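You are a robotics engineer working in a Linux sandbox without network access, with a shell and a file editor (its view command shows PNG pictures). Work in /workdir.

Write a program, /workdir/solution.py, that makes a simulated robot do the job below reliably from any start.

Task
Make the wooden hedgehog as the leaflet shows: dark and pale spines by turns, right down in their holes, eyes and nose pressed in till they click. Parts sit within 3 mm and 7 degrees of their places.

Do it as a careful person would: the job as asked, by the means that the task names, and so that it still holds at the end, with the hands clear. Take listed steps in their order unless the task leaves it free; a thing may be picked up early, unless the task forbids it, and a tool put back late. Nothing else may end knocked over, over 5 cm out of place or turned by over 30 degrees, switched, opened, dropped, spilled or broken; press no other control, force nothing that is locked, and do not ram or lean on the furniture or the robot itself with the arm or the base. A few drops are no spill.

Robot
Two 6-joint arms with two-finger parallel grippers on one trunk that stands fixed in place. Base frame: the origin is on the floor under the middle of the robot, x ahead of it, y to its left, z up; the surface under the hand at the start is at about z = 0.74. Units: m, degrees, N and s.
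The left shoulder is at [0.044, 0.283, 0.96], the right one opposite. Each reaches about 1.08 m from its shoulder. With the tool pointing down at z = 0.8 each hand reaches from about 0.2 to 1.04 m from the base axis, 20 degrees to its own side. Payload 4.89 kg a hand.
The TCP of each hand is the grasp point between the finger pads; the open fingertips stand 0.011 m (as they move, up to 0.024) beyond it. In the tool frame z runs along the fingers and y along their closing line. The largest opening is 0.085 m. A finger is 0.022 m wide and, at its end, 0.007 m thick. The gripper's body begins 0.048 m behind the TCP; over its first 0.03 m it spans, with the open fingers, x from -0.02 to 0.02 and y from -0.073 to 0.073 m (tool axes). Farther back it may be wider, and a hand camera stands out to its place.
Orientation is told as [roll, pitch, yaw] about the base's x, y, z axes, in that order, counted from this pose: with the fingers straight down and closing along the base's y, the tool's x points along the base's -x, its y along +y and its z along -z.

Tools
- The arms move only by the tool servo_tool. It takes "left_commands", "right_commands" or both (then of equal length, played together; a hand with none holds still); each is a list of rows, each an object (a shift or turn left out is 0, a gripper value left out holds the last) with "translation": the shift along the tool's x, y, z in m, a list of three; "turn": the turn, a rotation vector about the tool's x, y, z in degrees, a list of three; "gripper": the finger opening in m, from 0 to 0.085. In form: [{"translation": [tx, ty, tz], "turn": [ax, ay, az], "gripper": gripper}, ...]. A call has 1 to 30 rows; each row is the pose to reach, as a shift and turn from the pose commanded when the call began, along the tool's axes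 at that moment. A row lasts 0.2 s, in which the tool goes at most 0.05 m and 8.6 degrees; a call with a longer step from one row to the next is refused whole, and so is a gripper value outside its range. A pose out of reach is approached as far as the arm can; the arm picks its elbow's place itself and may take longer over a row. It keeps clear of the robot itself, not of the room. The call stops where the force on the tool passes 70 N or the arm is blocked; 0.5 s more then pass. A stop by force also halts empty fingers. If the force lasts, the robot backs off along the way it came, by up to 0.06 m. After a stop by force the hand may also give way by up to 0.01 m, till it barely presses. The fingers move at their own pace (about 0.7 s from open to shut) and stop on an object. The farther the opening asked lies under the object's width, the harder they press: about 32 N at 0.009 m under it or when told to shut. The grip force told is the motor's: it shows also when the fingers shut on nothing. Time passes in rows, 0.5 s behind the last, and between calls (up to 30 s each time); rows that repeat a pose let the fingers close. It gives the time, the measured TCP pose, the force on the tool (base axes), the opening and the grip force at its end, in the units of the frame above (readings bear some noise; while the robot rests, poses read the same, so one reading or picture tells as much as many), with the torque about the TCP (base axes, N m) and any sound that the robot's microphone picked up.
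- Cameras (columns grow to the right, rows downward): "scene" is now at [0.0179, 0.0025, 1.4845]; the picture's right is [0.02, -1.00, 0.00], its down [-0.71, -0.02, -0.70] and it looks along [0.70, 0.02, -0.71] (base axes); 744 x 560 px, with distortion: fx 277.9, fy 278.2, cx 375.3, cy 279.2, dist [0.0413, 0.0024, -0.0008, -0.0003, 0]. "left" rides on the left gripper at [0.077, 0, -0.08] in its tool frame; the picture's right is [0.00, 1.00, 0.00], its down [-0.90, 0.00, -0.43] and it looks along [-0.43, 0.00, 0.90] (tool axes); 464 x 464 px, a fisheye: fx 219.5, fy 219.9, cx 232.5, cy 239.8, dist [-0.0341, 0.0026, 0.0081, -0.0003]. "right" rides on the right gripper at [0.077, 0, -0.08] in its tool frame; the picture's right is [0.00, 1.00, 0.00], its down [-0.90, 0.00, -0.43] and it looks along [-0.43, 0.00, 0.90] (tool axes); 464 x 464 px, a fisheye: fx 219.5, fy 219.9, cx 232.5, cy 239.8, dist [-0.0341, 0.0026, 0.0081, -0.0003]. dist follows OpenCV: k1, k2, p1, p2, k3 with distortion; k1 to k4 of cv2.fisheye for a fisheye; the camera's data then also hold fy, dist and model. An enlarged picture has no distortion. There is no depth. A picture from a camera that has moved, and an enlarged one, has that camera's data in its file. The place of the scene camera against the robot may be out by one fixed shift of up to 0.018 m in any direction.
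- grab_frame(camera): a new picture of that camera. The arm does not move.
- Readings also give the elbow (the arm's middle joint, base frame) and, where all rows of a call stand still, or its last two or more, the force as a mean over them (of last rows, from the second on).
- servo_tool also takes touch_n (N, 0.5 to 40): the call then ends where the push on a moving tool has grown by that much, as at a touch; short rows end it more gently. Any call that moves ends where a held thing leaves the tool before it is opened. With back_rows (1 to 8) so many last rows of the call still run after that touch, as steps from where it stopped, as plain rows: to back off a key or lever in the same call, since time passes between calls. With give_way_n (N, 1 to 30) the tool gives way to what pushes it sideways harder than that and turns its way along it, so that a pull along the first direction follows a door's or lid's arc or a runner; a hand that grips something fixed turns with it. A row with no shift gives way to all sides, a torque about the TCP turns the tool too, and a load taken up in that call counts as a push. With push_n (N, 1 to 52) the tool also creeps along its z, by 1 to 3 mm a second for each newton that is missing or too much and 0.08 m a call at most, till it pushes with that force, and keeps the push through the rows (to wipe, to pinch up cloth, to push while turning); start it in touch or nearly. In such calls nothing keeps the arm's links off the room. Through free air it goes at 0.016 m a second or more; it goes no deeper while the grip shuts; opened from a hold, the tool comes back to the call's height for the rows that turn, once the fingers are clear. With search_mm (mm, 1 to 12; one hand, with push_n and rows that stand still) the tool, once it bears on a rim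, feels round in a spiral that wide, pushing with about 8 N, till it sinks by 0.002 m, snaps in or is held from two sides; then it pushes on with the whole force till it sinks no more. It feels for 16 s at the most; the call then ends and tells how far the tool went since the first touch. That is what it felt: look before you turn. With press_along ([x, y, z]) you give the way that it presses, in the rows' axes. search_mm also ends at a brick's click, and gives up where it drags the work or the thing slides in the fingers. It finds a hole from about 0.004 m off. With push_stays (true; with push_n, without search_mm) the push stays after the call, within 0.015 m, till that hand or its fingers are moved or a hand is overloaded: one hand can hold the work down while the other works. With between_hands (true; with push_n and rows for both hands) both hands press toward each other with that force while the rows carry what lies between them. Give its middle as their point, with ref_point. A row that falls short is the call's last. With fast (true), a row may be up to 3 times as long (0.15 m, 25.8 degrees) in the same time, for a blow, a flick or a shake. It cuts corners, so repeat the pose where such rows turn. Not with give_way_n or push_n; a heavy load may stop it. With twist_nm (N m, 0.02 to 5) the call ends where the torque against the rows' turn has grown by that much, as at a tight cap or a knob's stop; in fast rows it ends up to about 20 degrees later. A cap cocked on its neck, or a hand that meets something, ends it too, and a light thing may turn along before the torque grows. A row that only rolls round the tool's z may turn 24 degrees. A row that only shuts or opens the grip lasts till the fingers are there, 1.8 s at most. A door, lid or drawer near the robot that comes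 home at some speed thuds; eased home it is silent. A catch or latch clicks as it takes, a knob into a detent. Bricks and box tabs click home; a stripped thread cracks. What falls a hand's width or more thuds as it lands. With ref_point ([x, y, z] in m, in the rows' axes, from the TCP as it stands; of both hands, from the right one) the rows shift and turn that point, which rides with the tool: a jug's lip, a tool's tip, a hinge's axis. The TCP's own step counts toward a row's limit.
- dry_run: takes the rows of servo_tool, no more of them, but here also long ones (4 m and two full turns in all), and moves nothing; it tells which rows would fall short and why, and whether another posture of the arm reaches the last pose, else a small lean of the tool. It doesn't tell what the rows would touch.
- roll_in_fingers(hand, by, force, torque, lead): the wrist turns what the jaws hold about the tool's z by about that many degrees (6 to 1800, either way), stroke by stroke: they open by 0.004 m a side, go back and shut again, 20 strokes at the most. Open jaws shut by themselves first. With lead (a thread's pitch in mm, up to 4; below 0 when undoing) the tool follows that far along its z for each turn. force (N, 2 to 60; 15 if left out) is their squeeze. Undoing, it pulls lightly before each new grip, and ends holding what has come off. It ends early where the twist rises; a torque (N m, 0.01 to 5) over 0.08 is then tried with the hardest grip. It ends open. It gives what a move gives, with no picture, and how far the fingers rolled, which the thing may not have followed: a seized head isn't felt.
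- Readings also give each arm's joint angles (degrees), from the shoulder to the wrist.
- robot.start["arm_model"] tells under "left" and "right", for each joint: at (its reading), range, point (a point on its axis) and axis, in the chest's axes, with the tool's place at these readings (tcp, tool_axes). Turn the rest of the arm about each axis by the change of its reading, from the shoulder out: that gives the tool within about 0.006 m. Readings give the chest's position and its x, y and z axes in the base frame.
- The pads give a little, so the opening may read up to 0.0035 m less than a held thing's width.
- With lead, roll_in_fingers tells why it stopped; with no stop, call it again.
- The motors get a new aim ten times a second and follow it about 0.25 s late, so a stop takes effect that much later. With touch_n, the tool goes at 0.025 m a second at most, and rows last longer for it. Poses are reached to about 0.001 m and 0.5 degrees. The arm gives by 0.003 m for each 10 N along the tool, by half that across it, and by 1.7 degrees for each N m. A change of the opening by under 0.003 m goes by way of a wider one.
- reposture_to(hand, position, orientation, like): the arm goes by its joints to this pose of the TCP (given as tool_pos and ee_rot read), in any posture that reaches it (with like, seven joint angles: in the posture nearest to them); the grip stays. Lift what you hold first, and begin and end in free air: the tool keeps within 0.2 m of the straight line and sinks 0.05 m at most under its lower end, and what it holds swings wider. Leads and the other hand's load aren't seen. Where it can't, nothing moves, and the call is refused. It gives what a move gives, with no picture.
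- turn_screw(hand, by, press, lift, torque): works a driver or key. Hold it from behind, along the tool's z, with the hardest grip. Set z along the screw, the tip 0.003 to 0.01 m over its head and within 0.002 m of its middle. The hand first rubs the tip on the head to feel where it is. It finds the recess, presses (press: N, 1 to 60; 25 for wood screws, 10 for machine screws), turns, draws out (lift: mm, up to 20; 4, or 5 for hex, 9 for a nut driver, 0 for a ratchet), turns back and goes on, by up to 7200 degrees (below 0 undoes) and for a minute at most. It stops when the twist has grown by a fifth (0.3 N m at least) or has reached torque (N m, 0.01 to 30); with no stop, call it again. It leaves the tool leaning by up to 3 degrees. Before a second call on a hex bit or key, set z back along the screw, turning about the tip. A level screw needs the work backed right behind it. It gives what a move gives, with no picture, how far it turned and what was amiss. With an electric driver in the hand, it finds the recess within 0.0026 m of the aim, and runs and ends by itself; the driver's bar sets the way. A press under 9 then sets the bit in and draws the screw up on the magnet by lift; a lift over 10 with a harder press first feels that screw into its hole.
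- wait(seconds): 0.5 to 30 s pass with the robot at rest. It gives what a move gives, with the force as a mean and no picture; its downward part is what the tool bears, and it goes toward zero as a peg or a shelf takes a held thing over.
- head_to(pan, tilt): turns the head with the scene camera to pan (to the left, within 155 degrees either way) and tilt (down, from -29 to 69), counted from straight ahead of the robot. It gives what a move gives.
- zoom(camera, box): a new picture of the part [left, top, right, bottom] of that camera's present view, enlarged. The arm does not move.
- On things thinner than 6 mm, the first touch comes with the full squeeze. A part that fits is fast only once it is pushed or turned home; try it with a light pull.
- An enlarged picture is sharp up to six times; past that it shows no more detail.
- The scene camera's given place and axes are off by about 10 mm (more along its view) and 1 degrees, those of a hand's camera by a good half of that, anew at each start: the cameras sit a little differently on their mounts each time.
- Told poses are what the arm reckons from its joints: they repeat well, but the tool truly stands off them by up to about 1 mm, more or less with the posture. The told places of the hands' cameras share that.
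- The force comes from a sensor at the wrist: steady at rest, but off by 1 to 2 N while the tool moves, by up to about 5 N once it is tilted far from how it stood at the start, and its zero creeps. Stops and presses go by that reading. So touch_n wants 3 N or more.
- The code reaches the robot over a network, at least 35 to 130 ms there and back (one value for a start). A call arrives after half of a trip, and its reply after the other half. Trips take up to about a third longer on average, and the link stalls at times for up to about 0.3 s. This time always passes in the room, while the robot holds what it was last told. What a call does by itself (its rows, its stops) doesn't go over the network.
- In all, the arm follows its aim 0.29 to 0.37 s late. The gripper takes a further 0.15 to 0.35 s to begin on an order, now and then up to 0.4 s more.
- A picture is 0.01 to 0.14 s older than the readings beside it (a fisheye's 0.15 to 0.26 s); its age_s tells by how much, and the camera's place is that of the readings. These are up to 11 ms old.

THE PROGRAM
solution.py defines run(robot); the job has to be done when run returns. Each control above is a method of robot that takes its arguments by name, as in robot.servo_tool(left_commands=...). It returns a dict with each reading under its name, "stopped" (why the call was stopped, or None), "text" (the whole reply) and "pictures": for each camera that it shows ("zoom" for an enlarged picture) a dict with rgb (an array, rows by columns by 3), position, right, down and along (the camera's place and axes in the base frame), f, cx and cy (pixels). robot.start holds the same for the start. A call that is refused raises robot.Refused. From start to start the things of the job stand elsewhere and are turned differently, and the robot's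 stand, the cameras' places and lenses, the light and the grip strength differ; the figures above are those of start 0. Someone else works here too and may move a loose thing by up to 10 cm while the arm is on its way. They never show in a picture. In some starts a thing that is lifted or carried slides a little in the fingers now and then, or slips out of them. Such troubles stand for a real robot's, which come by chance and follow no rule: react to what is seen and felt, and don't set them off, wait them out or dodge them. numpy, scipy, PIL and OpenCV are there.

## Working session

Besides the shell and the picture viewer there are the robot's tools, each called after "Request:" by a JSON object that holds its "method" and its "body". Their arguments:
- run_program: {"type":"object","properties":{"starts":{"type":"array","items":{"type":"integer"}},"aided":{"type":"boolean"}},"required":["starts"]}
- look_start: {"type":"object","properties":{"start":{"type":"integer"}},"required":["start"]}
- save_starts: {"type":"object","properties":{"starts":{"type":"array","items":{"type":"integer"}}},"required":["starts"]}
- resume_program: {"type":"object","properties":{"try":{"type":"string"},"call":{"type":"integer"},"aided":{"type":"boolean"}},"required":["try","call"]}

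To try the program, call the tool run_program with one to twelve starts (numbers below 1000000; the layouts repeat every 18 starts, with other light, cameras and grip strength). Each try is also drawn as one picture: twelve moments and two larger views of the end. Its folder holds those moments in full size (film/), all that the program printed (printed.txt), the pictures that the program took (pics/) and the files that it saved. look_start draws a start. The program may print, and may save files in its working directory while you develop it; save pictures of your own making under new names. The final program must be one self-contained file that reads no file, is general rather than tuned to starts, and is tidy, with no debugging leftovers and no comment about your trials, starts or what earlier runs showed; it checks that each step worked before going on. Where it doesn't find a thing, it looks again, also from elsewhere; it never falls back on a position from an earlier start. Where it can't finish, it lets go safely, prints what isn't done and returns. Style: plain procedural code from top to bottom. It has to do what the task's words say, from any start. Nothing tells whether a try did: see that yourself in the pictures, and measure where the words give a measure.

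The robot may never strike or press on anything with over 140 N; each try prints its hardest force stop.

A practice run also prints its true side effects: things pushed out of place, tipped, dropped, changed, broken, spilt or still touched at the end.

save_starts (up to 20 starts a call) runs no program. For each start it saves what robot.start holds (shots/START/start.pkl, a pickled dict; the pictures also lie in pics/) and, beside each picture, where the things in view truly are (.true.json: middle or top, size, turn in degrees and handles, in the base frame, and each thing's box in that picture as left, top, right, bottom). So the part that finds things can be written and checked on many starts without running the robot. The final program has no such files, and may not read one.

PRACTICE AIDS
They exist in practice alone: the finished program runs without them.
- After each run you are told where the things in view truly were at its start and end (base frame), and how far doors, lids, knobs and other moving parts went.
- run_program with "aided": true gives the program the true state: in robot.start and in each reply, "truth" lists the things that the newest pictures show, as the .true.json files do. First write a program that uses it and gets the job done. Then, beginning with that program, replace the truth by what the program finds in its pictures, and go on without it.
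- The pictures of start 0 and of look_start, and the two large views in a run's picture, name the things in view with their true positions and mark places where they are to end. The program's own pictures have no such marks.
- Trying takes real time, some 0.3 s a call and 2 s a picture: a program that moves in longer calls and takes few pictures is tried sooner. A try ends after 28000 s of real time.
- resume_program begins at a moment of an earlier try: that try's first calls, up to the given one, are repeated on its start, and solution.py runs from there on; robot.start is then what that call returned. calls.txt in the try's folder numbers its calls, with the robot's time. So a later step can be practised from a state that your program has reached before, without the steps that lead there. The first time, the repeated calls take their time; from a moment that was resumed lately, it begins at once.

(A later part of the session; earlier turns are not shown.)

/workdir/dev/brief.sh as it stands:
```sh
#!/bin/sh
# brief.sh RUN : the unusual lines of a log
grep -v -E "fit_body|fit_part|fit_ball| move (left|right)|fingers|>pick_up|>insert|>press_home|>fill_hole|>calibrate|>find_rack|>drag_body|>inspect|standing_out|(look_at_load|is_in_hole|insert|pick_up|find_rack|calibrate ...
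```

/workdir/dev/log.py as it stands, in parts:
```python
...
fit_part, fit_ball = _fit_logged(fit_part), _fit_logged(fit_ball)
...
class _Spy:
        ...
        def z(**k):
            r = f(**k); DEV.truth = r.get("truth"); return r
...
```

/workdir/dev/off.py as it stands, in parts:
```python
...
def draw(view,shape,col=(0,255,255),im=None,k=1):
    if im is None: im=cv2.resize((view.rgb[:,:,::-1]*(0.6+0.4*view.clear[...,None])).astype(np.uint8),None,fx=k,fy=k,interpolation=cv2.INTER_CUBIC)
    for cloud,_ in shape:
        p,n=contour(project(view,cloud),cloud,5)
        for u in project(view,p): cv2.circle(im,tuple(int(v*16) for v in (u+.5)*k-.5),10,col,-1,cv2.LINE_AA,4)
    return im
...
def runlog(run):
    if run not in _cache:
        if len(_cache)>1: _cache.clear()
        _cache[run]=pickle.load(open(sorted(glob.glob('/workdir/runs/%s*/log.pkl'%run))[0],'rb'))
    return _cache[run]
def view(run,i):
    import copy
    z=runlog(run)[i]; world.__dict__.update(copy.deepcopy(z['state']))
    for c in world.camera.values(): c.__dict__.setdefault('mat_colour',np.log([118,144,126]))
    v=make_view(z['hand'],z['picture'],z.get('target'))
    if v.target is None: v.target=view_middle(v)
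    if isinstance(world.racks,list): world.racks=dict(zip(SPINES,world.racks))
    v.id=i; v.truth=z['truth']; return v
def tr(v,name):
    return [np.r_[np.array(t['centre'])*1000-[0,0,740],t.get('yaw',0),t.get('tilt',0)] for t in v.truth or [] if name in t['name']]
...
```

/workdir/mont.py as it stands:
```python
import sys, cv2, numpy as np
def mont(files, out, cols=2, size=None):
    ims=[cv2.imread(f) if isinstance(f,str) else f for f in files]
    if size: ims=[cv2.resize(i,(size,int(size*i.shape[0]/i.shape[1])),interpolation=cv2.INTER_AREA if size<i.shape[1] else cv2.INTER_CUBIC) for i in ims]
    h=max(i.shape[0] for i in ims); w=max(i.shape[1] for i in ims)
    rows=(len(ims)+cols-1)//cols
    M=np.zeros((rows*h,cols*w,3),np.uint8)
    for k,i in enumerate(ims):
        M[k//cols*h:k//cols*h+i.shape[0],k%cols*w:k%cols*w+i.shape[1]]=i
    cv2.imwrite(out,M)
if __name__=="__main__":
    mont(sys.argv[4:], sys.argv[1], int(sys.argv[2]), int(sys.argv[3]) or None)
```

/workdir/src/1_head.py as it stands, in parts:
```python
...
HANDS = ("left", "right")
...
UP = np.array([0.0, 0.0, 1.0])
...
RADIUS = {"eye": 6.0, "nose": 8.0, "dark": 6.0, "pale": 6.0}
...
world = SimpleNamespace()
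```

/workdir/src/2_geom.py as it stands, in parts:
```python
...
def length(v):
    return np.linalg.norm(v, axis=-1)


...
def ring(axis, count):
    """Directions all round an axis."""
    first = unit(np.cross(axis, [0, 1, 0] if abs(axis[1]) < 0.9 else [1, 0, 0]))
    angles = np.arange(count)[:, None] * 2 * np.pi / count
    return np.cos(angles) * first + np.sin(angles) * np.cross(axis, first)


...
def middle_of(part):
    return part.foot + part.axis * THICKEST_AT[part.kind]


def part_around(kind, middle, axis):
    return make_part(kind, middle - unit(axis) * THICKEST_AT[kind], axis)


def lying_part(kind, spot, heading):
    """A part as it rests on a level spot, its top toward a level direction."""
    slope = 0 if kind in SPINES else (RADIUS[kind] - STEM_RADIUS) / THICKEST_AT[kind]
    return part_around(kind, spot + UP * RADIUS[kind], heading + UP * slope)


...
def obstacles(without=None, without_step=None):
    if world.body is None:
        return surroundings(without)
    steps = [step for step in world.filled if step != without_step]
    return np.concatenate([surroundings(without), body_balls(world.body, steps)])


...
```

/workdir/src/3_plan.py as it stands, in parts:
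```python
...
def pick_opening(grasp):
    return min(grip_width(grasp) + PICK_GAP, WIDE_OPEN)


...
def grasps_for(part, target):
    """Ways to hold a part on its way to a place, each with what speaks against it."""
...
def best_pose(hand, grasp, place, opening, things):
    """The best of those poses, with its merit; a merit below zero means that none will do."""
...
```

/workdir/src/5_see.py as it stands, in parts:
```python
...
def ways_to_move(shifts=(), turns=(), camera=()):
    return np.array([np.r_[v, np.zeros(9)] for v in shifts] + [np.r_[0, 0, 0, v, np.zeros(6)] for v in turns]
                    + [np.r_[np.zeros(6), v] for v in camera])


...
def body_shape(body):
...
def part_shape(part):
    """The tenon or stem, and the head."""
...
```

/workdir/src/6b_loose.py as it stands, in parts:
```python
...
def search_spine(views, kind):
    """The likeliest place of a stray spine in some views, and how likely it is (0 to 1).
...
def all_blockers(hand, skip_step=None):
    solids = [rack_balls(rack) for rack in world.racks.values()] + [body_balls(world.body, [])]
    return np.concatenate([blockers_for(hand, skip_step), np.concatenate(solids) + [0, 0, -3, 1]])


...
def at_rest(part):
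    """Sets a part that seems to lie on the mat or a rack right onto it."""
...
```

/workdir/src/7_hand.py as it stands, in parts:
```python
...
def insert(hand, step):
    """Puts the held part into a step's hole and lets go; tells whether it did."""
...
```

```bash
cd /workdir; cat > dev/b2.sh <<'EOF'
#!/bin/sh
# very brief log
for r in "$@"; do echo "== $r"; /workdir/dev/brief.sh $r 110 | grep -v -E "search_spine|check_work|feel_crown|cams|>lay|>stand" | sed -E 's/\(\.,\.,\.\)//; s/ +/ /g' | uniq -f1 -c | sed -E 's/^ +1 //; s/^ +([0-9]+) /x\1/' ; done
EOF
chmod +x dev/b2.sh; dev/b2.sh 021_start1 021_start2 021_start5 021_start15
```

```text
== 021_start1
x88inspect_bead -> nose[688.2 -44.9 17.0][0.0 0.0]
x99inspect_bead -> eye[704.4 267.3 14.0][0.0 0.0]
x104inspect_bead -> eye[672.5 257.3 14.0][0.0 0.0]
x116INJECTED DROP
x116insert -> False
x9 139 inspect_bead -> None
x2 288 fill_hole -> False
x318plan_drag -> (right,right,right,right,back,back,back,right)
x2 343 plan_drag -> (right,back,back,back,back,right,right,right)
x389plan_drag -> (back,back,back,back,right,right,right,right)
x412plan_drag -> (right,right,right,right,right,right,right,back)
x442plan_drag -> (right,right,back,back,back,back,back,back)
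x463plan_drag -> (right,back,back,back,back,back,back,back)
x463drag_body -> False
x558INJECTED DROP
x558pick_up -> False
x570inspect_spine -> dark[784.6 219.5 24.0][-23.3 -66.7]
x590INJECTED DROP
x590pick_up -> False
x610inspect_spine -> dark[784.2 220.9 24.0][-20.7 -69.3]
x632lay_down -> True
x642inspect_spine -> dark[829.2 139.4 6.0][-45.4 -44.6]
x14 956 inspect_bead -> None
x21131 fill_hole -> False
x151171 inspect_bead -> None
x21349 fill_hole -> False
== 021_start2
x92inspect_bead -> nose[616.4 -169.0 17.0][0.0 0.0]
x104inspect_bead -> eye[655.0 209.6 14.0][0.0 0.0]
x109inspect_bead -> eye[646.7 87.5 14.0][0.0 0.0]
x213plan_drag -> (left,left,left,left,left,left,left,left)
x237plan_drag -> (left,left,back,back,back,back,back)
x255plan_drag -> (left,back,back,back,back,back,back)
x271plan_drag -> (back,back,back,left,back,back,back)
x2 391 INJECTED DROP
x444insert -> False
x460inspect_spine -> dark[819.1 65.7 6.0][77.0 13.0]
x486lay_down -> True
x495inspect_spine -> dark[639.6 79.7 6.0][0.1 89.9]
x513INJECTED DROP
x513insert -> False
x528inspect_spine -> dark[759.5 54.7 6.0][50.7 -39.3]
x774fill_hole -> False
x797inspect_spine -> dark[759.6 54.9 6.0][50.5 -39.5]
x797fill_hole -> False
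x871INJECTED DROP
x871insert -> False
1006 inspect_spine -> None
x21009 fill_hole -> False
1048 inspect_spine -> dark[759.8 54.9 6.0][50.6 -39.4]
1048 fill_hole -> False
1069 inspect_spine -> dark[759.6 54.7 6.0][50.7 -39.3]
1069 fill_hole -> False
1204 inspect_spine -> None
x21207 fill_hole -> False
1245 inspect_spine -> dark[759.8 54.7 6.0][50.5 -39.5]
1245 fill_hole -> False
1268 inspect_spine -> dark[759.8 54.5 6.0][50.6 -39.4]
1268 fill_hole -> False
1404 inspect_spine -> None
x21406 fill_hole -> False
== 021_start5
x92inspect_bead -> nose[697.3 -125.4 17.0][0.0 0.0]
x103inspect_bead -> eye[759.5 303.2 14.0][0.0 0.0]
x108inspect_bead -> eye[713.4 304.0 14.0][0.0 0.0]
x214plan_drag -> (ahead,ahead,ahead,ahead,ahead,left,left,left)
x239plan_drag -> (left,left,left,left,left,left,left,left)
x272plan_drag -> (left,back,back,back,back)
x300plan_drag -> (back,back,back,back)
x357INJECTED DROP
x357pick_up -> False
x373inspect_spine -> pale[791.4 -165.1 32.7][3.0 -4.9]
x621INJECTED DROP
x621insert -> False
x631inspect_spine -> dark[666.3 178.3 6.0][-61.8 28.2]
x661INJECTED DROP
x661insert -> False
x683inspect_spine -> dark[753.9 165.3 6.0][74.1 -15.9]
x702INJECTED DROP
x702lay_down -> False
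x715inspect_spine -> dark[801.3 86.8 6.0][26.9 63.1]
x749stand_up -> True
x2 792 INJECTED DROP
x886pick_up -> False
x900inspect_spine -> pale[874.5 -163.3 32.5][-0.3 -0.2]
== 021_start15
x88inspect_bead -> nose[630.5 -236.9 17.0][0.0 0.0]
x100inspect_bead -> eye[606.0 224.9 14.0][0.0 0.0]
x104inspect_bead -> eye[650.8 207.7 14.0][0.0 0.0]
x178pick_up -> False
x189inspect_bead -> nose[636.1 -306.4 8.0][2.6 -73.4]
x209INJECTED DROP
x209lay_down -> False
x220inspect_bead -> nose[651.8 -165.7 8.0][65.7 -17.4]
x242lay_down -> True
x253inspect_bead -> nose[639.5 -270.3 8.0][41.8 43.6]
x263pick_up -> False
x282INJECTED DROP
x282insert -> False
x292inspect_bead -> nose[655.9 -166.7 8.0][18.9 64.6]
x319INJECTED DROP
x319lay_down -> False
x337inspect_bead -> nose[610.1 -80.8 8.0][43.1 -42.3]
x370plan_drag -> (left,left,ahead,ahead,ahead,ahead,ahead,ahead)
x11 386 plan_drag -> (left,ahead,ahead,ahead,ahead,ahead,ahead,ahead)
x556press_home -> False
x858INJECTED DROP
x858pick_up -> False
x884inspect_spine -> pale[824.7 -174.4 39.2][-5.7 -0.2]
x910INJECTED DROP
x910insert -> False
x923inspect_spine -> None
x929inspect_spine -> pale[767.9 124.7 6.0][-81.0 -9.0]
x971fill_hole -> False
x986inspect_spine -> None
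x996inspect_spine -> pale[767.8 124.8 6.0][-80.7 -9.3]
x996fill_hole -> False
1022 is_in_hole left 2 -> False
1038 inspect_bead -> nose[775.5 -54.8 8.0][-55.2 29.7]
1064 lay_down -> True
1075 inspect_bead -> nose[643.6 -273.2 8.0][54.4 30.6]
x111126 inspect_spine -> None
1314 inspect_spine -> pale[768.4 124.7 6.0][-80.6 -9.4]
1314 fill_hole -> False
x71326 inspect_spine -> None
1442 inspect_spine -> pale[768.2 124.8 6.0][-80.9 -9.1]
1442 fill_hole -> False
x71471 inspect_spine -> None
1582 inspect_spine -> pale[767.1 124.9 6.0][-81.2 -8.8]
1582 fill_hole -> False
x31595 inspect_spine -> None
1645 inspect_spine -> pale[768.2 124.9 6.0][-81.1 -8.9]
1645 fill_hole -> False
```

```bash
cd /workdir && sed -i "s/ | uniq -f1 -c .*; done/ | uniq -f1 -c | sed -E 's\/^ +\/\/'; done/" dev/b2.sh; awk '($1>=168 && $1<=178) || ($1>=253 && $1<=263) || ($1>=337 && $1<=420) || ($1>=525 && $1<=557)' runs/021_start15/log.txt | cut -c1-180; echo;  awk '($1>=440 && $1<=475)' runs/021_start1/log.txt | cut -c1-180
```

```text
 168  press_home -> True
 168  >fill_hole 2
 168   >pick_up right nose[630.5 -236.9 17.0][0.0 0.0] -> nose[678.9 24.0 37.2][0.0 0.0] gnose[-6.0 0.0 19.9][0.0 0.0] R[0.0 0.0 10.0] m33.6
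 178    fit_ball (v38) (nose[630.1 -237.1 17.0][0.0 0.0],0.01) by [-0.4 -0.2 0.0] ERR [-4.9 64.9 6.5] tilt 0/75
 178   pick_up -> False
 253    fit_ball (v51,v52) (nose[639.5 -270.4 6.6][0.0 0.0],0.89) by [0.1 -0.1 -1.0] ERR [3.5 3.6 -3.9] tilt 0/76
 253   inspect_bead -> nose[639.5 -270.3 8.0][41.8 43.6]
 253   >pick_up left nose[639.5 -270.3 8.0][41.8 43.6] -> nose[679.3 23.9 36.5][0.0 0.0] gnose[-7.5 0.0 20.4][-34.0 0.0] R[-6.2 39.4 40.6] m30.2
 263    move left [643.6 -263.3 55.4] R[-6.2 39.1 40.7] off [0.2 0.7 -3.0] 0.30 F [-0.5 -0.9 1.5] w 26.00 the arm fell short 
 263   pick_up -> False
 263   >pick_up right nose[639.5 -270.3 8.0][41.8 43.6] -> nose[679.3 23.9 36.5][0.0 0.0] gnose[-7.5 0.0 20.4][-34.0 0.0] R[-6.2 39.4 40.6] m31.4
 337    fit_ball (v61,v62) (nose[610.2 -80.8 7.9][0.0 0.0],0.89) by [0.5 0.0 1.0] ERR [0.2 0.2 -8.6] tilt 0/180
 337   inspect_bead -> nose[610.1 -80.8 8.0][43.1 -42.3]
 337   >pick_up right nose[610.1 -80.8 8.0][43.1 -42.3] -> nose[678.6 24.0 36.7][0.0 0.0] gnose[-7.5 0.0 20.4][-40.0 0.0] R[-0.0 33.6 -44.5] m31.7
 343    fit_ball (v63) (nose[610.3 -81.0 8.0][43.1 -42.3],0.88) by [0.2 -0.2 0.0] ERR [-2.8 3.0 -5.3] tilt 74/180
 345    move right [613.6 -84.0 29.7] R[-0.0 33.6 -44.8] off [-0.3 0.6 0.5] 0.26 F [0.9 -0.5 0.8] w 26.40  
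 346    fingers 0 -> 15.60 F [1.1 -0.4 1.0] 39.30 
 348   pick_up -> True
 348   >insert right 2
 352    fit_body (v64) -> ([742.3 53.3 0.6 25.6],0.78) [741.0 53.0 30.0 26.0 0.0]
 353    fit_body (v65) -> ([742.9 53.5 0.5 25.9],0.73) [741.0 53.0 30.0 26.0 0.0]
 353     fit_part (v66) (nose[680.6 23.0 60.3][-4.6 3.5],0.35,0.83) by [1.3 -1.3 0.1] ERR [4.9 0.7 -5.2] tilt 6/106
 353     fit_part (v66,v68) (nose[680.6 23.0 60.3][-8.4 5.5],0.34,0.78) by [1.1 -0.6 0.2] ERR [5.2 0.6 -5.2] tilt 10/106
 353    look_at_load right -> True
 356    move right [663.9 19.7 50.5] R[8.5 -32.4 4.6] off [-0.1 0.2 0.3] 0.17 F [0.1 -0.3 0.0] w 15.60  
 358    fingers 20.50 -> 20.80 F [-0.1 -0.1 0.3] 0.00 
 359   insert -> True
 359    fit_body (v69) -> ([742.2 53.4 0.6 25.6],0.65) [741.0 53.0 30.0 26.0 0.0]
 359     fit_ball (v69) (nose[680.5 23.8 30.5][0.0 0.0],0.77) by [0.0 0.0 -3.9] ERR [7.5 0.8 -4.0] tilt 0/45
 359    standing_out (v69) 2 -> -3.89
 359   is_in_hole right 2 -> True
 359  fill_hole -> True
 359  >press_home 2
 362   fit_body (v70) -> ([741.5 52.7 0.3 25.4],0.92) [741.0 53.0 30.0 26.0 0.0]
 364   fingers 0 -> 0.00 F [-0.2 -0.1 -0.1] 31.70 
 368   move right [680.3 23.9 63.5] R[0.0 0.1 20.1] off [0.6 0.5 2.4] 0.14 F [0.1 -0.3 4.4] w 0.00  
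 369   move right [681.1 24.4 62.9] R[0.0 -0.2 20.1] off [1.4 1.0 5.8] 0.22 F [1.2 -0.2 11.4] w 0.00  
 370  press_home -> True
 370  >fill_hole 3
 370   plan_drag (.,.,.) -> (left,left,ahead,ahead,ahead,ahead,ahead,ahead)
 370   >drag_body (left,left,ahead,ahead,ahead,ahead,ahead,ahead) (.,.,.)
 374    fit_body (v71) -> ([741.8 53.2 0.2 25.5],0.66) [741.0 53.0 30.0 26.0 0.0]
 377    move right [674.7 21.1 53.4] R[-0.0 0.1 25.4] off [0.1 0.0 0.1] 0.16 F [0.0 0.5 0.5] w 26.00  
 378    fingers 12.00 -> 14.80 F [-0.1 0.2 0.2] 11.40 
 380    move right [695.8 -9.0 53.5] R[0.2 -0.2 45.1] off [0.2 -0.5 0.2] 0.39 F [-0.6 0.6 0.2] w 14.80  
 382    fingers 26.00 -> 26.40 F [-0.5 0.5 0.3] 0.00 
 383   drag_body -> True
 386    fit_body (v72) -> ([744.1 47.8 -0.2 33.0],0.99) [744.0 48.0 30.0 33.0 0.0]
 386    fit_body (v72) -> ([744.1 47.8 -0.2 33.0],0.99) [744.0 48.0 30.0 33.0 0.0]
 386   find_body right -> True
 386   plan_drag (.,.,.) -> (left,ahead,ahead,ahead,ahead,ahead,ahead,ahead)
 386   >drag_body (left,ahead,ahead,ahead,ahead,ahead,ahead,ahead) (.,.,.)
 391    fit_body (v73) -> ([744.5 48.0 0.4 33.1],0.65) [744.0 48.0 30.0 33.0 0.0]
 394    move right [682.2 7.2 53.6] R[0.2 0.1 33.0] off [0.1 -0.2 0.3] 0.24 F [0.0 0.5 0.8] w 25.60  
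 395    fingers 12.00 -> 11.60 F [-0.5 0.3 0.3] 0.00 
 397    fingers 26.00 -> 25.60 F [-0.3 0.2 0.6] 0.00 
 398   drag_body -> True
 401    fit_body (v74) -> ([744.3 48.0 -0.2 33.0],0.99) [744.0 48.0 30.0 33.0 0.0]
 401    fit_body (v74) -> ([744.3 48.0 -0.3 33.0],0.98) [744.0 48.0 30.0 33.0 0.0]
 401   find_body right -> True
 401   plan_drag (.,.,.) -> (left,ahead,ahead,ahead,ahead,ahead,ahead,ahead)
 401   >drag_body (left,ahead,ahead,ahead,ahead,ahead,ahead,ahead) (.,.,.)
 406    fit_body (v75) -> ([744.5 48.1 0.2 33.1],0.65) [744.0 48.0 30.0 33.0 0.0]
 408    move right [682.1 7.2 53.4] R[-0.1 0.0 32.9] off [-0.0 -0.3 0.1] 0.19 F [0.1 0.3 0.5] w 26.00  
 409    fingers 12.00 -> 12.00 F [-0.3 0.2 0.5] 0.00 
 411    fingers 26.00 -> 26.00 F [-0.2 0.0 0.6] 0.00 
 412   drag_body -> True
 415    fit_body (v76) -> ([744.3 47.7 -0.4 33.0],0.99) [744.0 48.0 30.0 33.0 0.0]
 415    fit_body (v76) -> ([744.4 47.7 -0.5 33.0],0.99) [744.0 48.0 30.0 33.0 0.0]
 415   find_body right -> True
 415   plan_drag (.,.,.) -> (left,ahead,ahead,ahead,ahead,ahead,ahead,ahead)
 415   >drag_body (left,ahead,ahead,ahead,ahead,ahead,ahead,ahead) (.,.,.)
 420    fit_body (v77) -> ([744.5 48.0 0.3 33.1],0.65) [744.0 48.0 30.0 33.0 0.0]
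 525    fingers 26.00 -> 26.00 F [-0.4 0.4 0.4] 0.10 
 526   drag_body -> True
 530    fit_body (v92) -> ([744.1 48.0 -0.2 33.0],0.99) [744.0 48.0 30.0 33.0 0.0]
 530    fit_body (v92) -> ([744.1 48.0 -0.3 33.1],0.99) [744.0 48.0 30.0 33.0 0.0]
 530   find_body right -> True
 530   plan_drag (.,.,.) -> (left,ahead,ahead,ahead,ahead,ahead,ahead,ahead)
 530   >drag_body (left,ahead,ahead,ahead,ahead,ahead,ahead,ahead) (.,.,.)
 534    fit_body (v93) -> ([744.5 48.1 0.3 33.1],0.65) [744.0 48.0 30.0 33.0 0.0]
 537    move right [682.4 7.7 53.7] R[0.2 0.1 33.1] off [0.3 0.3 0.4] 0.23 F [0.0 0.6 0.6] w 26.00  
 538    fingers 12.00 -> 12.00 F [-0.1 0.4 0.3] 0.10 
 539    fingers 26.00 -> 26.00 F [-0.2 0.4 0.6] 0.10 
 541   drag_body -> True
 544    fit_body (v94) -> ([744.1 48.1 -0.3 33.1],0.99) [744.0 48.0 30.0 33.0 0.0]
 544    fit_body (v94) -> ([744.1 48.1 -0.4 33.1],0.99) [744.0 48.0 30.0 33.0 0.0]
 544   find_body right -> True
 544   >press_home 2
 547    fit_body (v95) -> ([744.5 47.9 0.4 33.1],0.96) [744.0 48.0 30.0 33.0 0.0]
 549    fingers 0 -> 0.00 F [-0.1 0.1 0.3] 32.30 
 553    move right [687.6 10.5 61.5] R[0.1 0.1 24.8] off [0.4 -0.1 0.4] 0.25 F [-0.6 -0.1 0.5] w 0.00  
 554    move right [687.7 10.3 57.5] R[0.1 0.1 24.8] off [0.5 -0.3 0.4] 0.25 F [-0.2 0.1 0.3] w 0.00  
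 556   press_home -> False
 556   >pick_up right pale[741.1 -214.9 32.0][0.0 0.0] -> pale[740.3 45.2 69.0][-10.1 -6.6] gpale[0.0 0.0 21.5][0.0 0.0] R[0.0 0.0 50.0] m35.8

 440   drag_body -> True
 442    fit_body (v87) -> ([817.2 -59.4 -0.0 168.1],0.97) [817.0 -58.0 30.0 168.0 0.0]
 442    fit_body (v87) -> ([817.2 -59.4 -0.0 168.1],0.97) [817.0 -58.0 30.0 168.0 0.0]
 442   find_body right -> True
 442   plan_drag (.,.,.) -> (right,right,back,back,back,back,back,back)
 442   >drag_body (right,right,back,back,back,back,back,back) (.,.,.)
 453    fit_body (v88) -> ([817.0 -58.6 0.3 168.1],0.97) [817.0 -58.0 30.0 168.0 0.0]
 455    move right [883.2 -72.6 53.9] R[0.0 -20.0 -12.0] off [0.3 -0.0 -0.3] 0.08 F [-0.1 -0.6 -0.4] w 25.80  
 456    fingers 12.00 -> 15.60 F [-0.3 -0.6 0.0] 8.90 
 458    move right [878.4 -88.4 53.9] R[0.4 -20.1 -22.3] off [0.4 0.4 -0.3] 0.45 F [1.4 0.4 -0.8] w 15.60  
 459    fingers 26.00 -> 26.20 F [-0.2 -0.7 -0.7] 0.10 
 461   drag_body -> True
 463    fit_body (v89) -> ([816.7 -62.0 -0.7 156.9],0.99) [817.0 -61.0 30.0 157.0 0.0]
 463    fit_body (v89) -> ([816.8 -62.0 -0.9 156.9],0.98) [817.0 -61.0 30.0 157.0 0.0]
 463   find_body right -> True
 463   plan_drag (.,.,.) -> (right,back,back,back,back,back,back,back)
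 463   >drag_body (right,back,back,back,back,back,back,back) (.,.,.)
 463   drag_body -> False
 463   >press_home 2
 473    fit_body (v90) -> ([815.9 -61.7 0.3 156.8],0.82) [817.0 -61.0 30.0 157.0 0.0]
 475    fingers 0 -> 0.00 F [-0.3 -0.5 -0.5] 23.40 
```

```bash
cd /workdir && sed -i 's/^reset()$/reset(); world.chance=np.random.default_rng(0); world.setbacks=0/' dev/off.py && cat > /tmp/t.py <<'EOF'
exec(open('/workdir/dev/off.py').read())
ims=[]
for run,k,t in (('021_start2','dark',528),('021_start15','pale',929)):
    L=runlog(run); i=max(j for j,z in enumerate(L) if z['state']['reading']['time']<=t+.6)
    vs=[view(run,i-1),view(run,i)]; s,sc=search_spine(vs,k)
    s,_,q=fit_part(vs,s,ways_to_move(np.eye(3) * 2, ring(s.axis, 4)[:2] * 3),4,all_blockers(vs[0].hand)); s=at_rest(s)
    ims+=[draw(v,part_shape(s)) for v in vs]
    world.parts.insert(0,s); things=obstacles(s); print(run,i,middle_of(s),world.filled)
    for hand in HANDS:
        print(hand,[round(float(best_pose(hand,g,s,pick_opening(g),things).merit),0) for g,_ in grasps_for(s,s)])
v=view('021_start15',73); ims.append(draw(v,body_shape(world.body)))
for i in (61,62,66,68): ims.append(draw(view('021_start15',i),[]))
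mont(ims,'/tmp/m.png',5,380)
EOF
python3 /tmp/t.py; grep -h "fit_part (v[0-9]*,v[0-9]*) (\(eye\|nose\)" runs/02[01]*/log.txt | sed -E 's/.*\((eye|nose).*\],([0-9.]+),([0-9.]+)\).*tilt/\1 \2 \3/' | tr '\n' ';'
```

```text
021_start2 102 [759.47  54.68   6.  ] [0, 1, 2, 3, 4]
left [-100.0, -100.0, -100.0, -100.0, -100.0, -100.0, -16.0, -11.0, -100.0, -100.0, -7.0, -7.0, -5.0, -7.0, -7.0, -5.0, -3.0, -3.0, -6.0, -7.0, -100.0, -100.0, -100.0, -100.0, -100.0, -100.0, -100.0, -100.0, -100.0, -100.0, -100.0, -100.0, -100.0, -100.0, -100.0, -100.0, -100.0, -100.0, -100.0, -100.0, -2.0, -2.0, -3.0, -3.0, -4.0, -4.0]
right [-26.0, -26.0, -21.0, -100.0, -100.0, -11.0, -11.0, -11.0, -11.0, -15.0, -7.0, -7.0, -5.0, -7.0, -7.0, -5.0, -3.0, -3.0, -6.0, -7.0, -5.0, -3.0, -3.0, -6.0, -7.0, -5.0, -5.0, -5.0, -7.0, -7.0, -11.0, -11.0, -11.0, -11.0, -11.0, -17.0, -17.0, -17.0, -17.0, -17.0, -2.0, -2.0, -3.0, -4.0, -4.0, -4.0]
021_start15 180 [767.94 124.68   6.  ] [0, 1, 2, 3, 4, 5, 6, 7, 8, 9, 10, 11, 12]
left [-100.0, -100.0, -100.0, -26.0, -25.0, -100.0, -100.0, -100.0, -20.0, -15.0, -100.0, -100.0, -100.0, -100.0, -100.0, -100.0, -100.0, -100.0, -100.0, -100.0, -7.0, -6.0, -6.0, -7.0, -7.0, -7.0, -7.0, -6.0, -7.0, -7.0, -11.0, -16.0, -19.0, -11.0, -11.0, -100.0, -100.0, -100.0, -100.0, -100.0, -3.0, -3.0, -2.0, -2.0, -3.0, -4.0]
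right [-100.0, -100.0, -100.0, -100.0, -100.0, -100.0, -100.0, -100.0, -100.0, -100.0, -100.0, -100.0, -100.0, -100.0, -100.0, -100.0, -100.0, -100.0, -100.0, -100.0, -7.0, -7.0, -7.0, -7.0, -7.0, -100.0, -100.0, -100.0, -100.0, -9.0, -100.0, -100.0, -100.0, -100.0, -100.0, -100.0, -100.0, -100.0, -100.0, -100.0, -4.0, -4.0, -4.0, -4.0, -4.0, -4.0]
eye 0.85 0.64 4/4;eye 0.91 0.65 4/2;nose 0.95 0.74 3/1;eye 0.76 0.58 1/1;eye 0.73 0.68 3/1;nose 0.85 0.63 2/0;eye 0.90 0.78 0/1;eye 0.95 0.77 1/0;nose 0.94 0.68 2/0;eye 0.91 0.79 4/2;nose 0.93 0.63 0/1;eye 0.72 0.64 2/2;eye 0.93 0.76 3/1;nose 0.34 0.78 10/106;nose 0.83 0.76 2/3;eye 0.70 0.82 1/0;eye 0.88 0.79 1/0;nose 0.95 0.70 3/1;eye 0.94 0.67 1/2;eye 0.79 0.75 2/0;nose 0.69 0.78 2/0;
```

View /tmp/m.png

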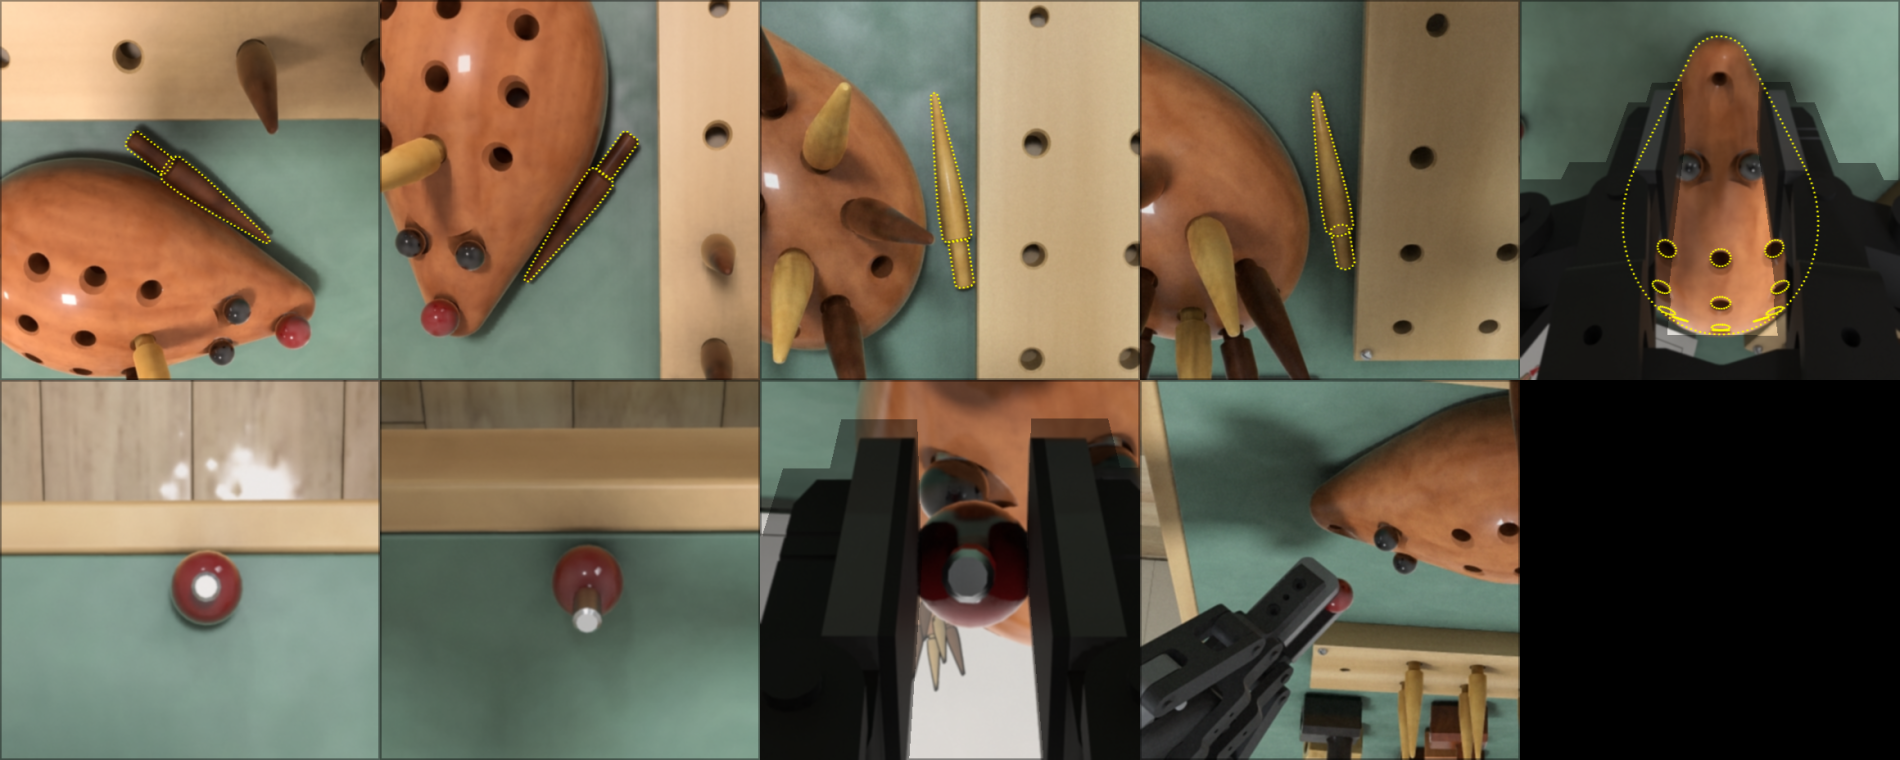

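```bash
cd /workdir && grep -h "fit_part (v[0-9]*) (\(eye\|nose\)" runs/02[01]*/log.txt | sed -E 's/.*\((eye|nose).*\],([0-9.]+),([0-9.]+)\).*tilt/\1 \2 \3/' | tr '\n' ';'; echo; grep -h "fit_body" runs/01[89]*/log.txt runs/02[01]*/log.txt | python3 -c "
import sys,re,numpy as np
g=[];b=[]
for l in sys.stdin:
    m=re.search(r'-> \(\[(.*?)\],([\d.]+)\) \[(.*?)\]',l)
    if not m: continue
    p=np.array(m[1].split(),float);t=np.array(m[3].split(),float)
    (g if np.hypot(*(p-t[:4])[:2])<12 and abs((p[3]-t[3]+180)%360-180)<3 else b).append(float(m[2]))
print(len(g),sorted(g)[:25]);print(sorted(b))"
for r in runs/018* runs/02[01]*; do echo $r $(grep -E "heard|>insert [a-z]* [012]$|>press_home|press_home ->" $r/log.txt | sed -E 's/.*heard: //; s/.*>insert [a-z]* /I/; s/.*>press_home /P/; s/.*press_home -> (.).*/\1/' | tr '\n' ' '); done; for r in 020_start12 020_start3 020_start16 021_start1 021_start2 021_start5 021_start15; do echo $r $(awk '/>insert/{s=$3 $4; n=0; on=1} on&&/ move /{n++} / insert ->/{printf "%s:%d%s ", s, n, ($4=="True"?"":"F"); on=0}' runs/$r/log.txt | sed 's/left/l/g; s/right/r/g'); done
cat > /tmp/t.py <<'EOF'
exec(open('/workdir/dev/off.py').read())
import re
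for run in ['018_start13','021_start15','016_start17','015_start8','015_start13']:
    T=open('runs/%s/log.txt'%run).read()
    for a,b,k,p in re.findall(r'fit_ball \(v(\d+),v(\d+)\) \((eye|nose)\[(.*?)\].*\n.*inspect_bead -> [en]',T):
        m=np.array(p.split(),float)
        if m[2]>11: continue
        vs=[view(run,int(a)),view(run,int(b))]; bl=all_blockers(vs[0].hand)
        ways = ways_to_move(np.eye(3) * 0.3, [UP * 8])
        q=[fit_part(vs, lying_part(k, m - UP * RADIUS[k], h), ways, 2, bl)[1] for h in ring(UP,24)]
        print(run,a,k,'best %.2f med %.2f'%(max(q),np.median(q)),'up %.2f'%fit_part(vs,part_around(k,m,-UP),ways,2,bl)[1],min(tr(vs[0],k),key=lambda t:length(t[:3]-m))[4])
EOF
python3 /tmp/t.py
```

```text
eye 0.91 0.60 4/4;eye 0.91 0.65 4/2;nose 0.94 0.74 3/1;eye 0.71 0.61 1/1;eye 0.74 0.62 3/1;nose 0.93 0.59 2/0;eye 0.89 0.71 1/1;eye 0.91 0.77 1/0;nose 0.93 0.74 2/0;eye 0.93 0.66 4/2;nose 0.89 0.73 1/1;eye 0.68 0.60 2/2;eye 0.91 0.70 1/1;nose 0.35 0.83 6/106;nose 0.94 0.83 2/3;eye 0.64 0.84 1/0;eye 0.79 0.76 2/0;nose 0.93 0.70 3/1;eye 0.91 0.72 1/2;eye 0.76 0.73 2/0;nose 0.89 0.79 1/0;
1549 [0.37, 0.44, 0.44, 0.45, 0.45, 0.46, 0.46, 0.48, 0.48, 0.48, 0.48, 0.48, 0.49, 0.49, 0.5, 0.5, 0.51, 0.51, 0.51, 0.51, 0.52, 0.52, 0.52, 0.52, 0.53]
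[0.14, 0.15, 0.15, 0.15, 0.16, 0.16, 0.16, 0.18, 0.2, 0.2, 0.29, 0.37, 0.45, 0.45, 0.45, 0.45, 0.46, 0.46, 0.46, 0.46, 0.46, 0.53, 0.53, 0.96, 0.97, 0.99, 0.99]
runs/018_start12 I0 P0 snap T I2 P2 snap T P2 T
runs/018_start13 I0 P0 snap T I1 P1 snap T I2 snap P2 T pop snap P2 T
runs/018_start4 I0 P0 snap T I1 P1 snap T I2 P2 snap T P2 T
runs/018_start6 I0 P0 snap T I1 P1 snap T I2 P2 snap T P2 T P2 T P2 T
runs/020_start12 I0 P0 snap T I1 P1 snap T I2 P2 snap T P2 T
runs/020_start16 I0 P0 snap T I1 P1 snap T I2 P2 snap T pop snap pop snap P2 T
runs/020_start3 I0 P0 snap T I1 P1 snap T I2 P2 snap T pop snap P2 T
runs/021_start1 I0 thud, thud I0 P0 snap T I2 P2 snap T pop P2 snap T
runs/021_start15 I0 P0 snap T I1 P1 snap T I2 I2 P2 T P2 F I2 P2 snap T
runs/021_start2 I0 P0 snap T I1 P1 snap T I2 P2 snap T pop snap pop snap P2 T
runs/021_start5 I0 P0 snap T I1 P1 snap T I2 snap P2 T pop pop snap P2 T
020_start12 l0:1 l1:1 r2:1 r3:2 l4:3 l5:4 l6:1F r6:2 r7:2 l8:3 r9:2 l10:2 l11:2 l12:2 r13:2 r14:5F
020_start3 l0:1 r1:1 r2:1 r3:3 l4:3 l5:1F l5:1F l5:2 l6:3 r7:3 r8:2 r9:1F r9:2 l10:2 l11:4 l12:1F r13:2
020_start16 l0:1 l1:1 r2:1 r3:2 l4:3 l5:3 l6:2 r7:1F r7:3 r8:2 r9:2 l10:3 l11:2 l12:3 r13:1F r14:2
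021_start1 l0:1F l0:1 l2:1 r3:2 r4:3 l5:2 l6:2 r7:2 r8:2 r9:2 l10:2 l11:2 l12:2 r13:2 r14:3
021_start2 l0:1 l1:1 r2:1 r3:2 r4:2 l5:15F l5:1F l5:2 l6:3 r7:6 r8:2 r9:2 l10:2 l11:2 r13:2 r14:5F
021_start5 l0:1 l1:1 r2:1 r3:2 l4:3 l5:2 l6:3 r7:2 r8:3 r9:3 l10:2 l11:1F r11:1F l11:2 l12:14 r13:3 r14:3
021_start15 l0:1 l1:1 r2:1F r2:1 r3:2 l4:2 l5:2 l6:2 r7:2 r8:3 l9:3 l10:2 r11:3 l12:2 l13:1F l13:2 r2:2
018_start13 19 eye best 0.84 med 0.06 up 0.07 78.0
018_start13 24 eye best 0.66 med 0.06 up 0.10 79.0
021_start15 41 nose best 0.78 med 0.10 up 0.13 76.0
021_start15 46 nose best 0.81 med 0.10 up 0.11 76.0
021_start15 51 nose best 0.89 med 0.10 up 0.11 76.0
021_start15 56 nose best 0.85 med 0.10 up 0.15 76.0
021_start15 61 nose best 0.30 med 0.12 up 0.37 180.0
021_start15 205 nose best 0.76 med 0.06 up 0.10 76.0
021_start15 210 nose best 0.77 med 0.09 up 0.11 76.0
016_start17 19 eye best 0.85 med 0.38 up 0.61 79.0
015_start13 24 eye best 0.86 med 0.07 up 0.05 78.0
```

```bash
cd /workdir && awk '($1>=378 && $1<=444)' runs/021_start2/log.txt | grep -v look_at_load | cut -c1-165; echo; awk '($1>=783 && $1<=850)' runs/021_start5/log.txt | grep -v look_at_load| cut -c1-165 | head -24
```

```text
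 381    move left [759.9 41.3 96.8] R[-15.3 -9.8 -87.1] off [1.0 0.6 4.0] 0.35 F [0.6 -0.5 7.1] w 11.70  
 385    move left [759.5 40.9 97.0] R[-15.3 -9.7 -87.2] off [1.3 0.9 3.9] 0.29 F [0.8 0.2 6.8] w 11.70  
 388    move left [759.0 39.8 96.8] R[-15.2 -9.5 -87.0] off [1.6 0.3 3.3] 0.24 F [4.0 -1.6 4.1] w 11.70  
 391    INJECTED DROP
 391    move left [759.5 41.4 102.2] R[-15.5 -9.5 -87.0] off [-0.2 0.2 0.2] 0.08 F [-1.0 -1.0 -0.4] w 10.40 the held thing left the tool 
 395    fit_body (v74) -> ([741.4 9.1 -0.1 167.6],0.89) [740.0 9.0 30.0 167.0 0.0]
 397    fit_body (v75) -> ([741.5 9.6 0.1 167.6],0.84) [740.0 9.0 30.0 167.0 0.0]
 397     fit_part (v76) (dark[766.7 44.6 122.2][18.1 9.4],0.46,0.30) by [-0.9 0.8 2.6] ERR [5.8 -2.7 12.8] tilt 21/21
 397     fit_part (v76,v78) (dark[766.2 45.2 122.6][19.0 11.9],0.51,0.37) by [-0.9 -0.7 0.7] ERR [5.6 -1.7 13.0] tilt 23/21
 401    move left [761.6 43.1 106.6] R[-11.7 -7.8 -81.6] off [4.9 3.0 15.9] 0.27 F [0.6 -1.2 1.0] w 10.40 stopped in row 14 (left hand): the force on the tool change
 402    move left [761.0 43.1 106.6] R[-11.6 -7.4 -81.6] off [2.0 1.3 7.4] 0.29 F [4.1 2.1 12.6] w 10.40 the arm fell short 
 405    move left [757.8 40.3 91.6] R[-11.4 -7.3 -81.6] off [0.4 0.9 1.0] 0.49 F [5.6 3.0 15.5] w 11.70  
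 407    move left [757.2 40.0 92.1] R[-12.0 -7.3 -81.6] off [-2.5 -1.1 -7.1] 0.33 F [1.0 -0.8 0.9] w 11.70 the arm fell short 
 409    move left [759.1 39.8 91.5] R[-11.9 -7.8 -81.6] off [0.8 0.2 1.2] 0.28 F [2.0 -0.6 2.4] w 11.70  
 411    move left [758.3 39.7 89.4] R[-11.8 -7.7 -81.6] off [3.0 2.5 10.7] 0.17 F [-0.4 -0.8 -0.8] w 11.70 stopped in row 4 (left hand): the force on the tool change
 414    fit_body (v79) -> ([741.1 9.0 -0.2 167.6],0.89) [740.0 9.0 30.0 167.0 0.0]
 416    fit_body (v80) -> ([741.0 8.9 0.2 167.6],0.86) [740.0 9.0 30.0 167.0 0.0]
 416     fit_part (v81) (dark[765.3 45.5 117.2][10.4 14.1],0.52,0.84) by [1.7 -1.3 -2.7] ERR [1.2 -7.0 -6.0] tilt 18/24
 416     fit_part (v81,v83) (dark[765.5 46.2 118.3][9.7 16.2],0.61,0.76) by [0.5 -0.3 1.3] ERR [1.2 -5.9 -5.0] tilt 19/24
 421    move left [759.1 35.6 92.2] R[-15.8 -1.1 -79.7] off [0.7 0.0 -0.2] 0.23 F [-0.1 -0.6 -0.5] w 11.70  
 423    move left [757.8 34.7 88.9] R[-15.8 -1.0 -79.7] off [2.5 1.5 8.2] 0.29 F [-0.9 0.9 0.3] w 11.70 stopped in row 4 (left hand): the force on the tool changed  
 426    fit_body (v84) -> ([740.9 8.6 -0.2 167.5],0.91) [740.0 9.0 30.0 167.0 0.0]
 428    fit_body (v85) -> ([741.2 9.2 0.1 167.6],0.87) [740.0 9.0 30.0 167.0 0.0]
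 428     fit_part (v86) (dark[765.4 44.3 119.9][14.6 13.3],0.77,0.76) by [0.1 -1.1 0.2] ERR [-0.1 -5.4 -5.5] tilt 20/23
 428     fit_part (v86,v88) (dark[765.5 45.3 120.9][14.5 13.8],0.77,0.68) by [0.2 0.7 1.1] ERR [0.1 -4.3 -4.5] tilt 20/23
 433    move left [757.6 37.1 90.6] R[-14.8 -0.1 -84.7] off [0.2 -0.0 -0.2] 0.13 F [0.1 -0.3 -0.2] w 11.70  
 435    move left [757.0 36.6 89.3] R[-14.6 0.1 -84.7] off [2.7 1.9 10.1] 0.28 F [-0.3 -0.3 0.6] w 11.70 stopped in row 4 (left hand): the force on the tool changed 
 444    INJECTED DROP
 444    move left [778.1 56.5 157.6] R[10.0 26.3 66.6] off [0.4 0.4 -0.1] 0.20 F [-0.5 -1.7 -0.2] w 0.00 the held thing left the tool 
 444   insert -> False

 784    fit_part (v145) (dark[832.9 204.4 32.0][-0.4 0.3],0.27,0.96) by [0.1 0.1 0.0] ERR [0.8 -1.5 0.2] tilt 1/0
 788    move left [833.1 204.0 53.6] R[0.0 0.1 -20.1] off [0.2 -0.4 0.1] 0.14 F [0.0 -0.4 0.3] w 22.30  
 789    fingers 0 -> 11.90 F [0.1 -0.3 0.6] 40.60 
 792    INJECTED DROP
 792    move left [833.0 203.6 71.6] R[0.0 0.1 -20.1] off [0.1 -0.8 -71.9] 0.14 F [-0.4 -0.3 -0.3] w 9.40 the held thing left the tool 
 792   pick_up -> True
 792   >insert left 12
 795    fit_body (v146) -> ([719.6 45.4 0.2 148.4],0.98) [719.0 47.0 30.0 149.0 0.0]
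 796    fit_body (v147) -> ([719.5 45.3 0.6 148.4],0.98) [719.0 47.0 30.0 149.0 0.0]
 796     fit_part (v148) (dark[636.0 97.7 111.3][-18.7 12.6],0.63,0.58) by [-2.6 1.5 -0.8] ERR [-6.3 3.9 16.7] tilt 23/27
 796     fit_part (v148,v150) (dark[635.1 98.2 111.7][-19.2 12.9],0.72,0.55) by [-0.6 0.4 0.5] ERR [-7.2 4.5 17.1] tilt 23/27
 801    move left [644.6 90.5 95.2] R[1.0 -30.9 -31.0] off [-3.5 2.2 9.4] 0.26 F [-1.5 -0.9 1.4] w 9.40 stopped in row 15 (left hand): the force on the tool changed 
 804    move left [644.7 90.8 95.1] R[0.7 -30.6 -31.3] off [-3.9 1.7 9.3] 0.33 F [-2.2 -0.8 3.1] w 9.40 stopped in row 6 (left hand): the force on the tool changed  
 807    move left [645.3 91.1 95.1] R[1.0 -30.6 -31.1] off [-3.5 2.9 8.9] 0.18 F [-1.9 -1.0 1.5] w 9.40 stopped in row 6 (left hand): the force on the tool changed  
 812    fit_body (v151) -> ([719.6 45.0 0.4 148.4],0.98) [719.0 47.0 30.0 149.0 0.0]
 813    fit_body (v152) -> ([719.8 45.1 0.6 148.4],0.98) [719.0 47.0 30.0 149.0 0.0]
 813     fit_part (v153) (dark[635.9 95.3 109.1][-23.3 13.7],0.65,0.45) by [-0.2 -0.6 -1.8] ERR [-8.2 3.8 15.2] tilt 28/26
 813     fit_part (v153,v155) (dark[636.2 94.7 109.6][-21.6 13.7],0.71,0.45) by [-0.5 -0.6 0.1] ERR [-7.6 3.1 15.8] tilt 26/26
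 818    move left [644.6 91.6 94.7] R[0.9 -32.2 -30.0] off [-3.2 2.0 7.8] 0.18 F [-1.7 -1.3 2.2] w 8.60 stopped in row 16 (left hand): the force on the tool changed 
 821    move left [645.1 91.2 94.8] R[0.5 -32.5 -29.7] off [-3.5 1.9 7.4] 0.29 F [-1.7 -0.7 1.5] w 8.60 stopped in row 6 (left hand): the force on the tool changed  
 824    move left [645.8 91.5 94.9] R[0.5 -31.9 -29.8] off [-3.3 1.3 7.6] 0.38 F [-1.9 -1.0 2.0] w 8.60 stopped in row 7 (left hand): the force on the tool changed  
 829    fit_body (v156) -> ([720.4 45.5 0.3 147.9],0.97) [719.0 47.0 30.0 148.0 0.0]
 830    fit_body (v157) -> ([720.2 45.8 0.4 147.8],0.98) [719.0 47.0 30.0 148.0 0.0]
 830     fit_part (v158) (dark[638.7 97.1 107.8][-21.1 14.2],0.63,0.39) by [0.0 -0.0 -3.7] ERR [-6.0 3.7 13.0] tilt 26/26
```

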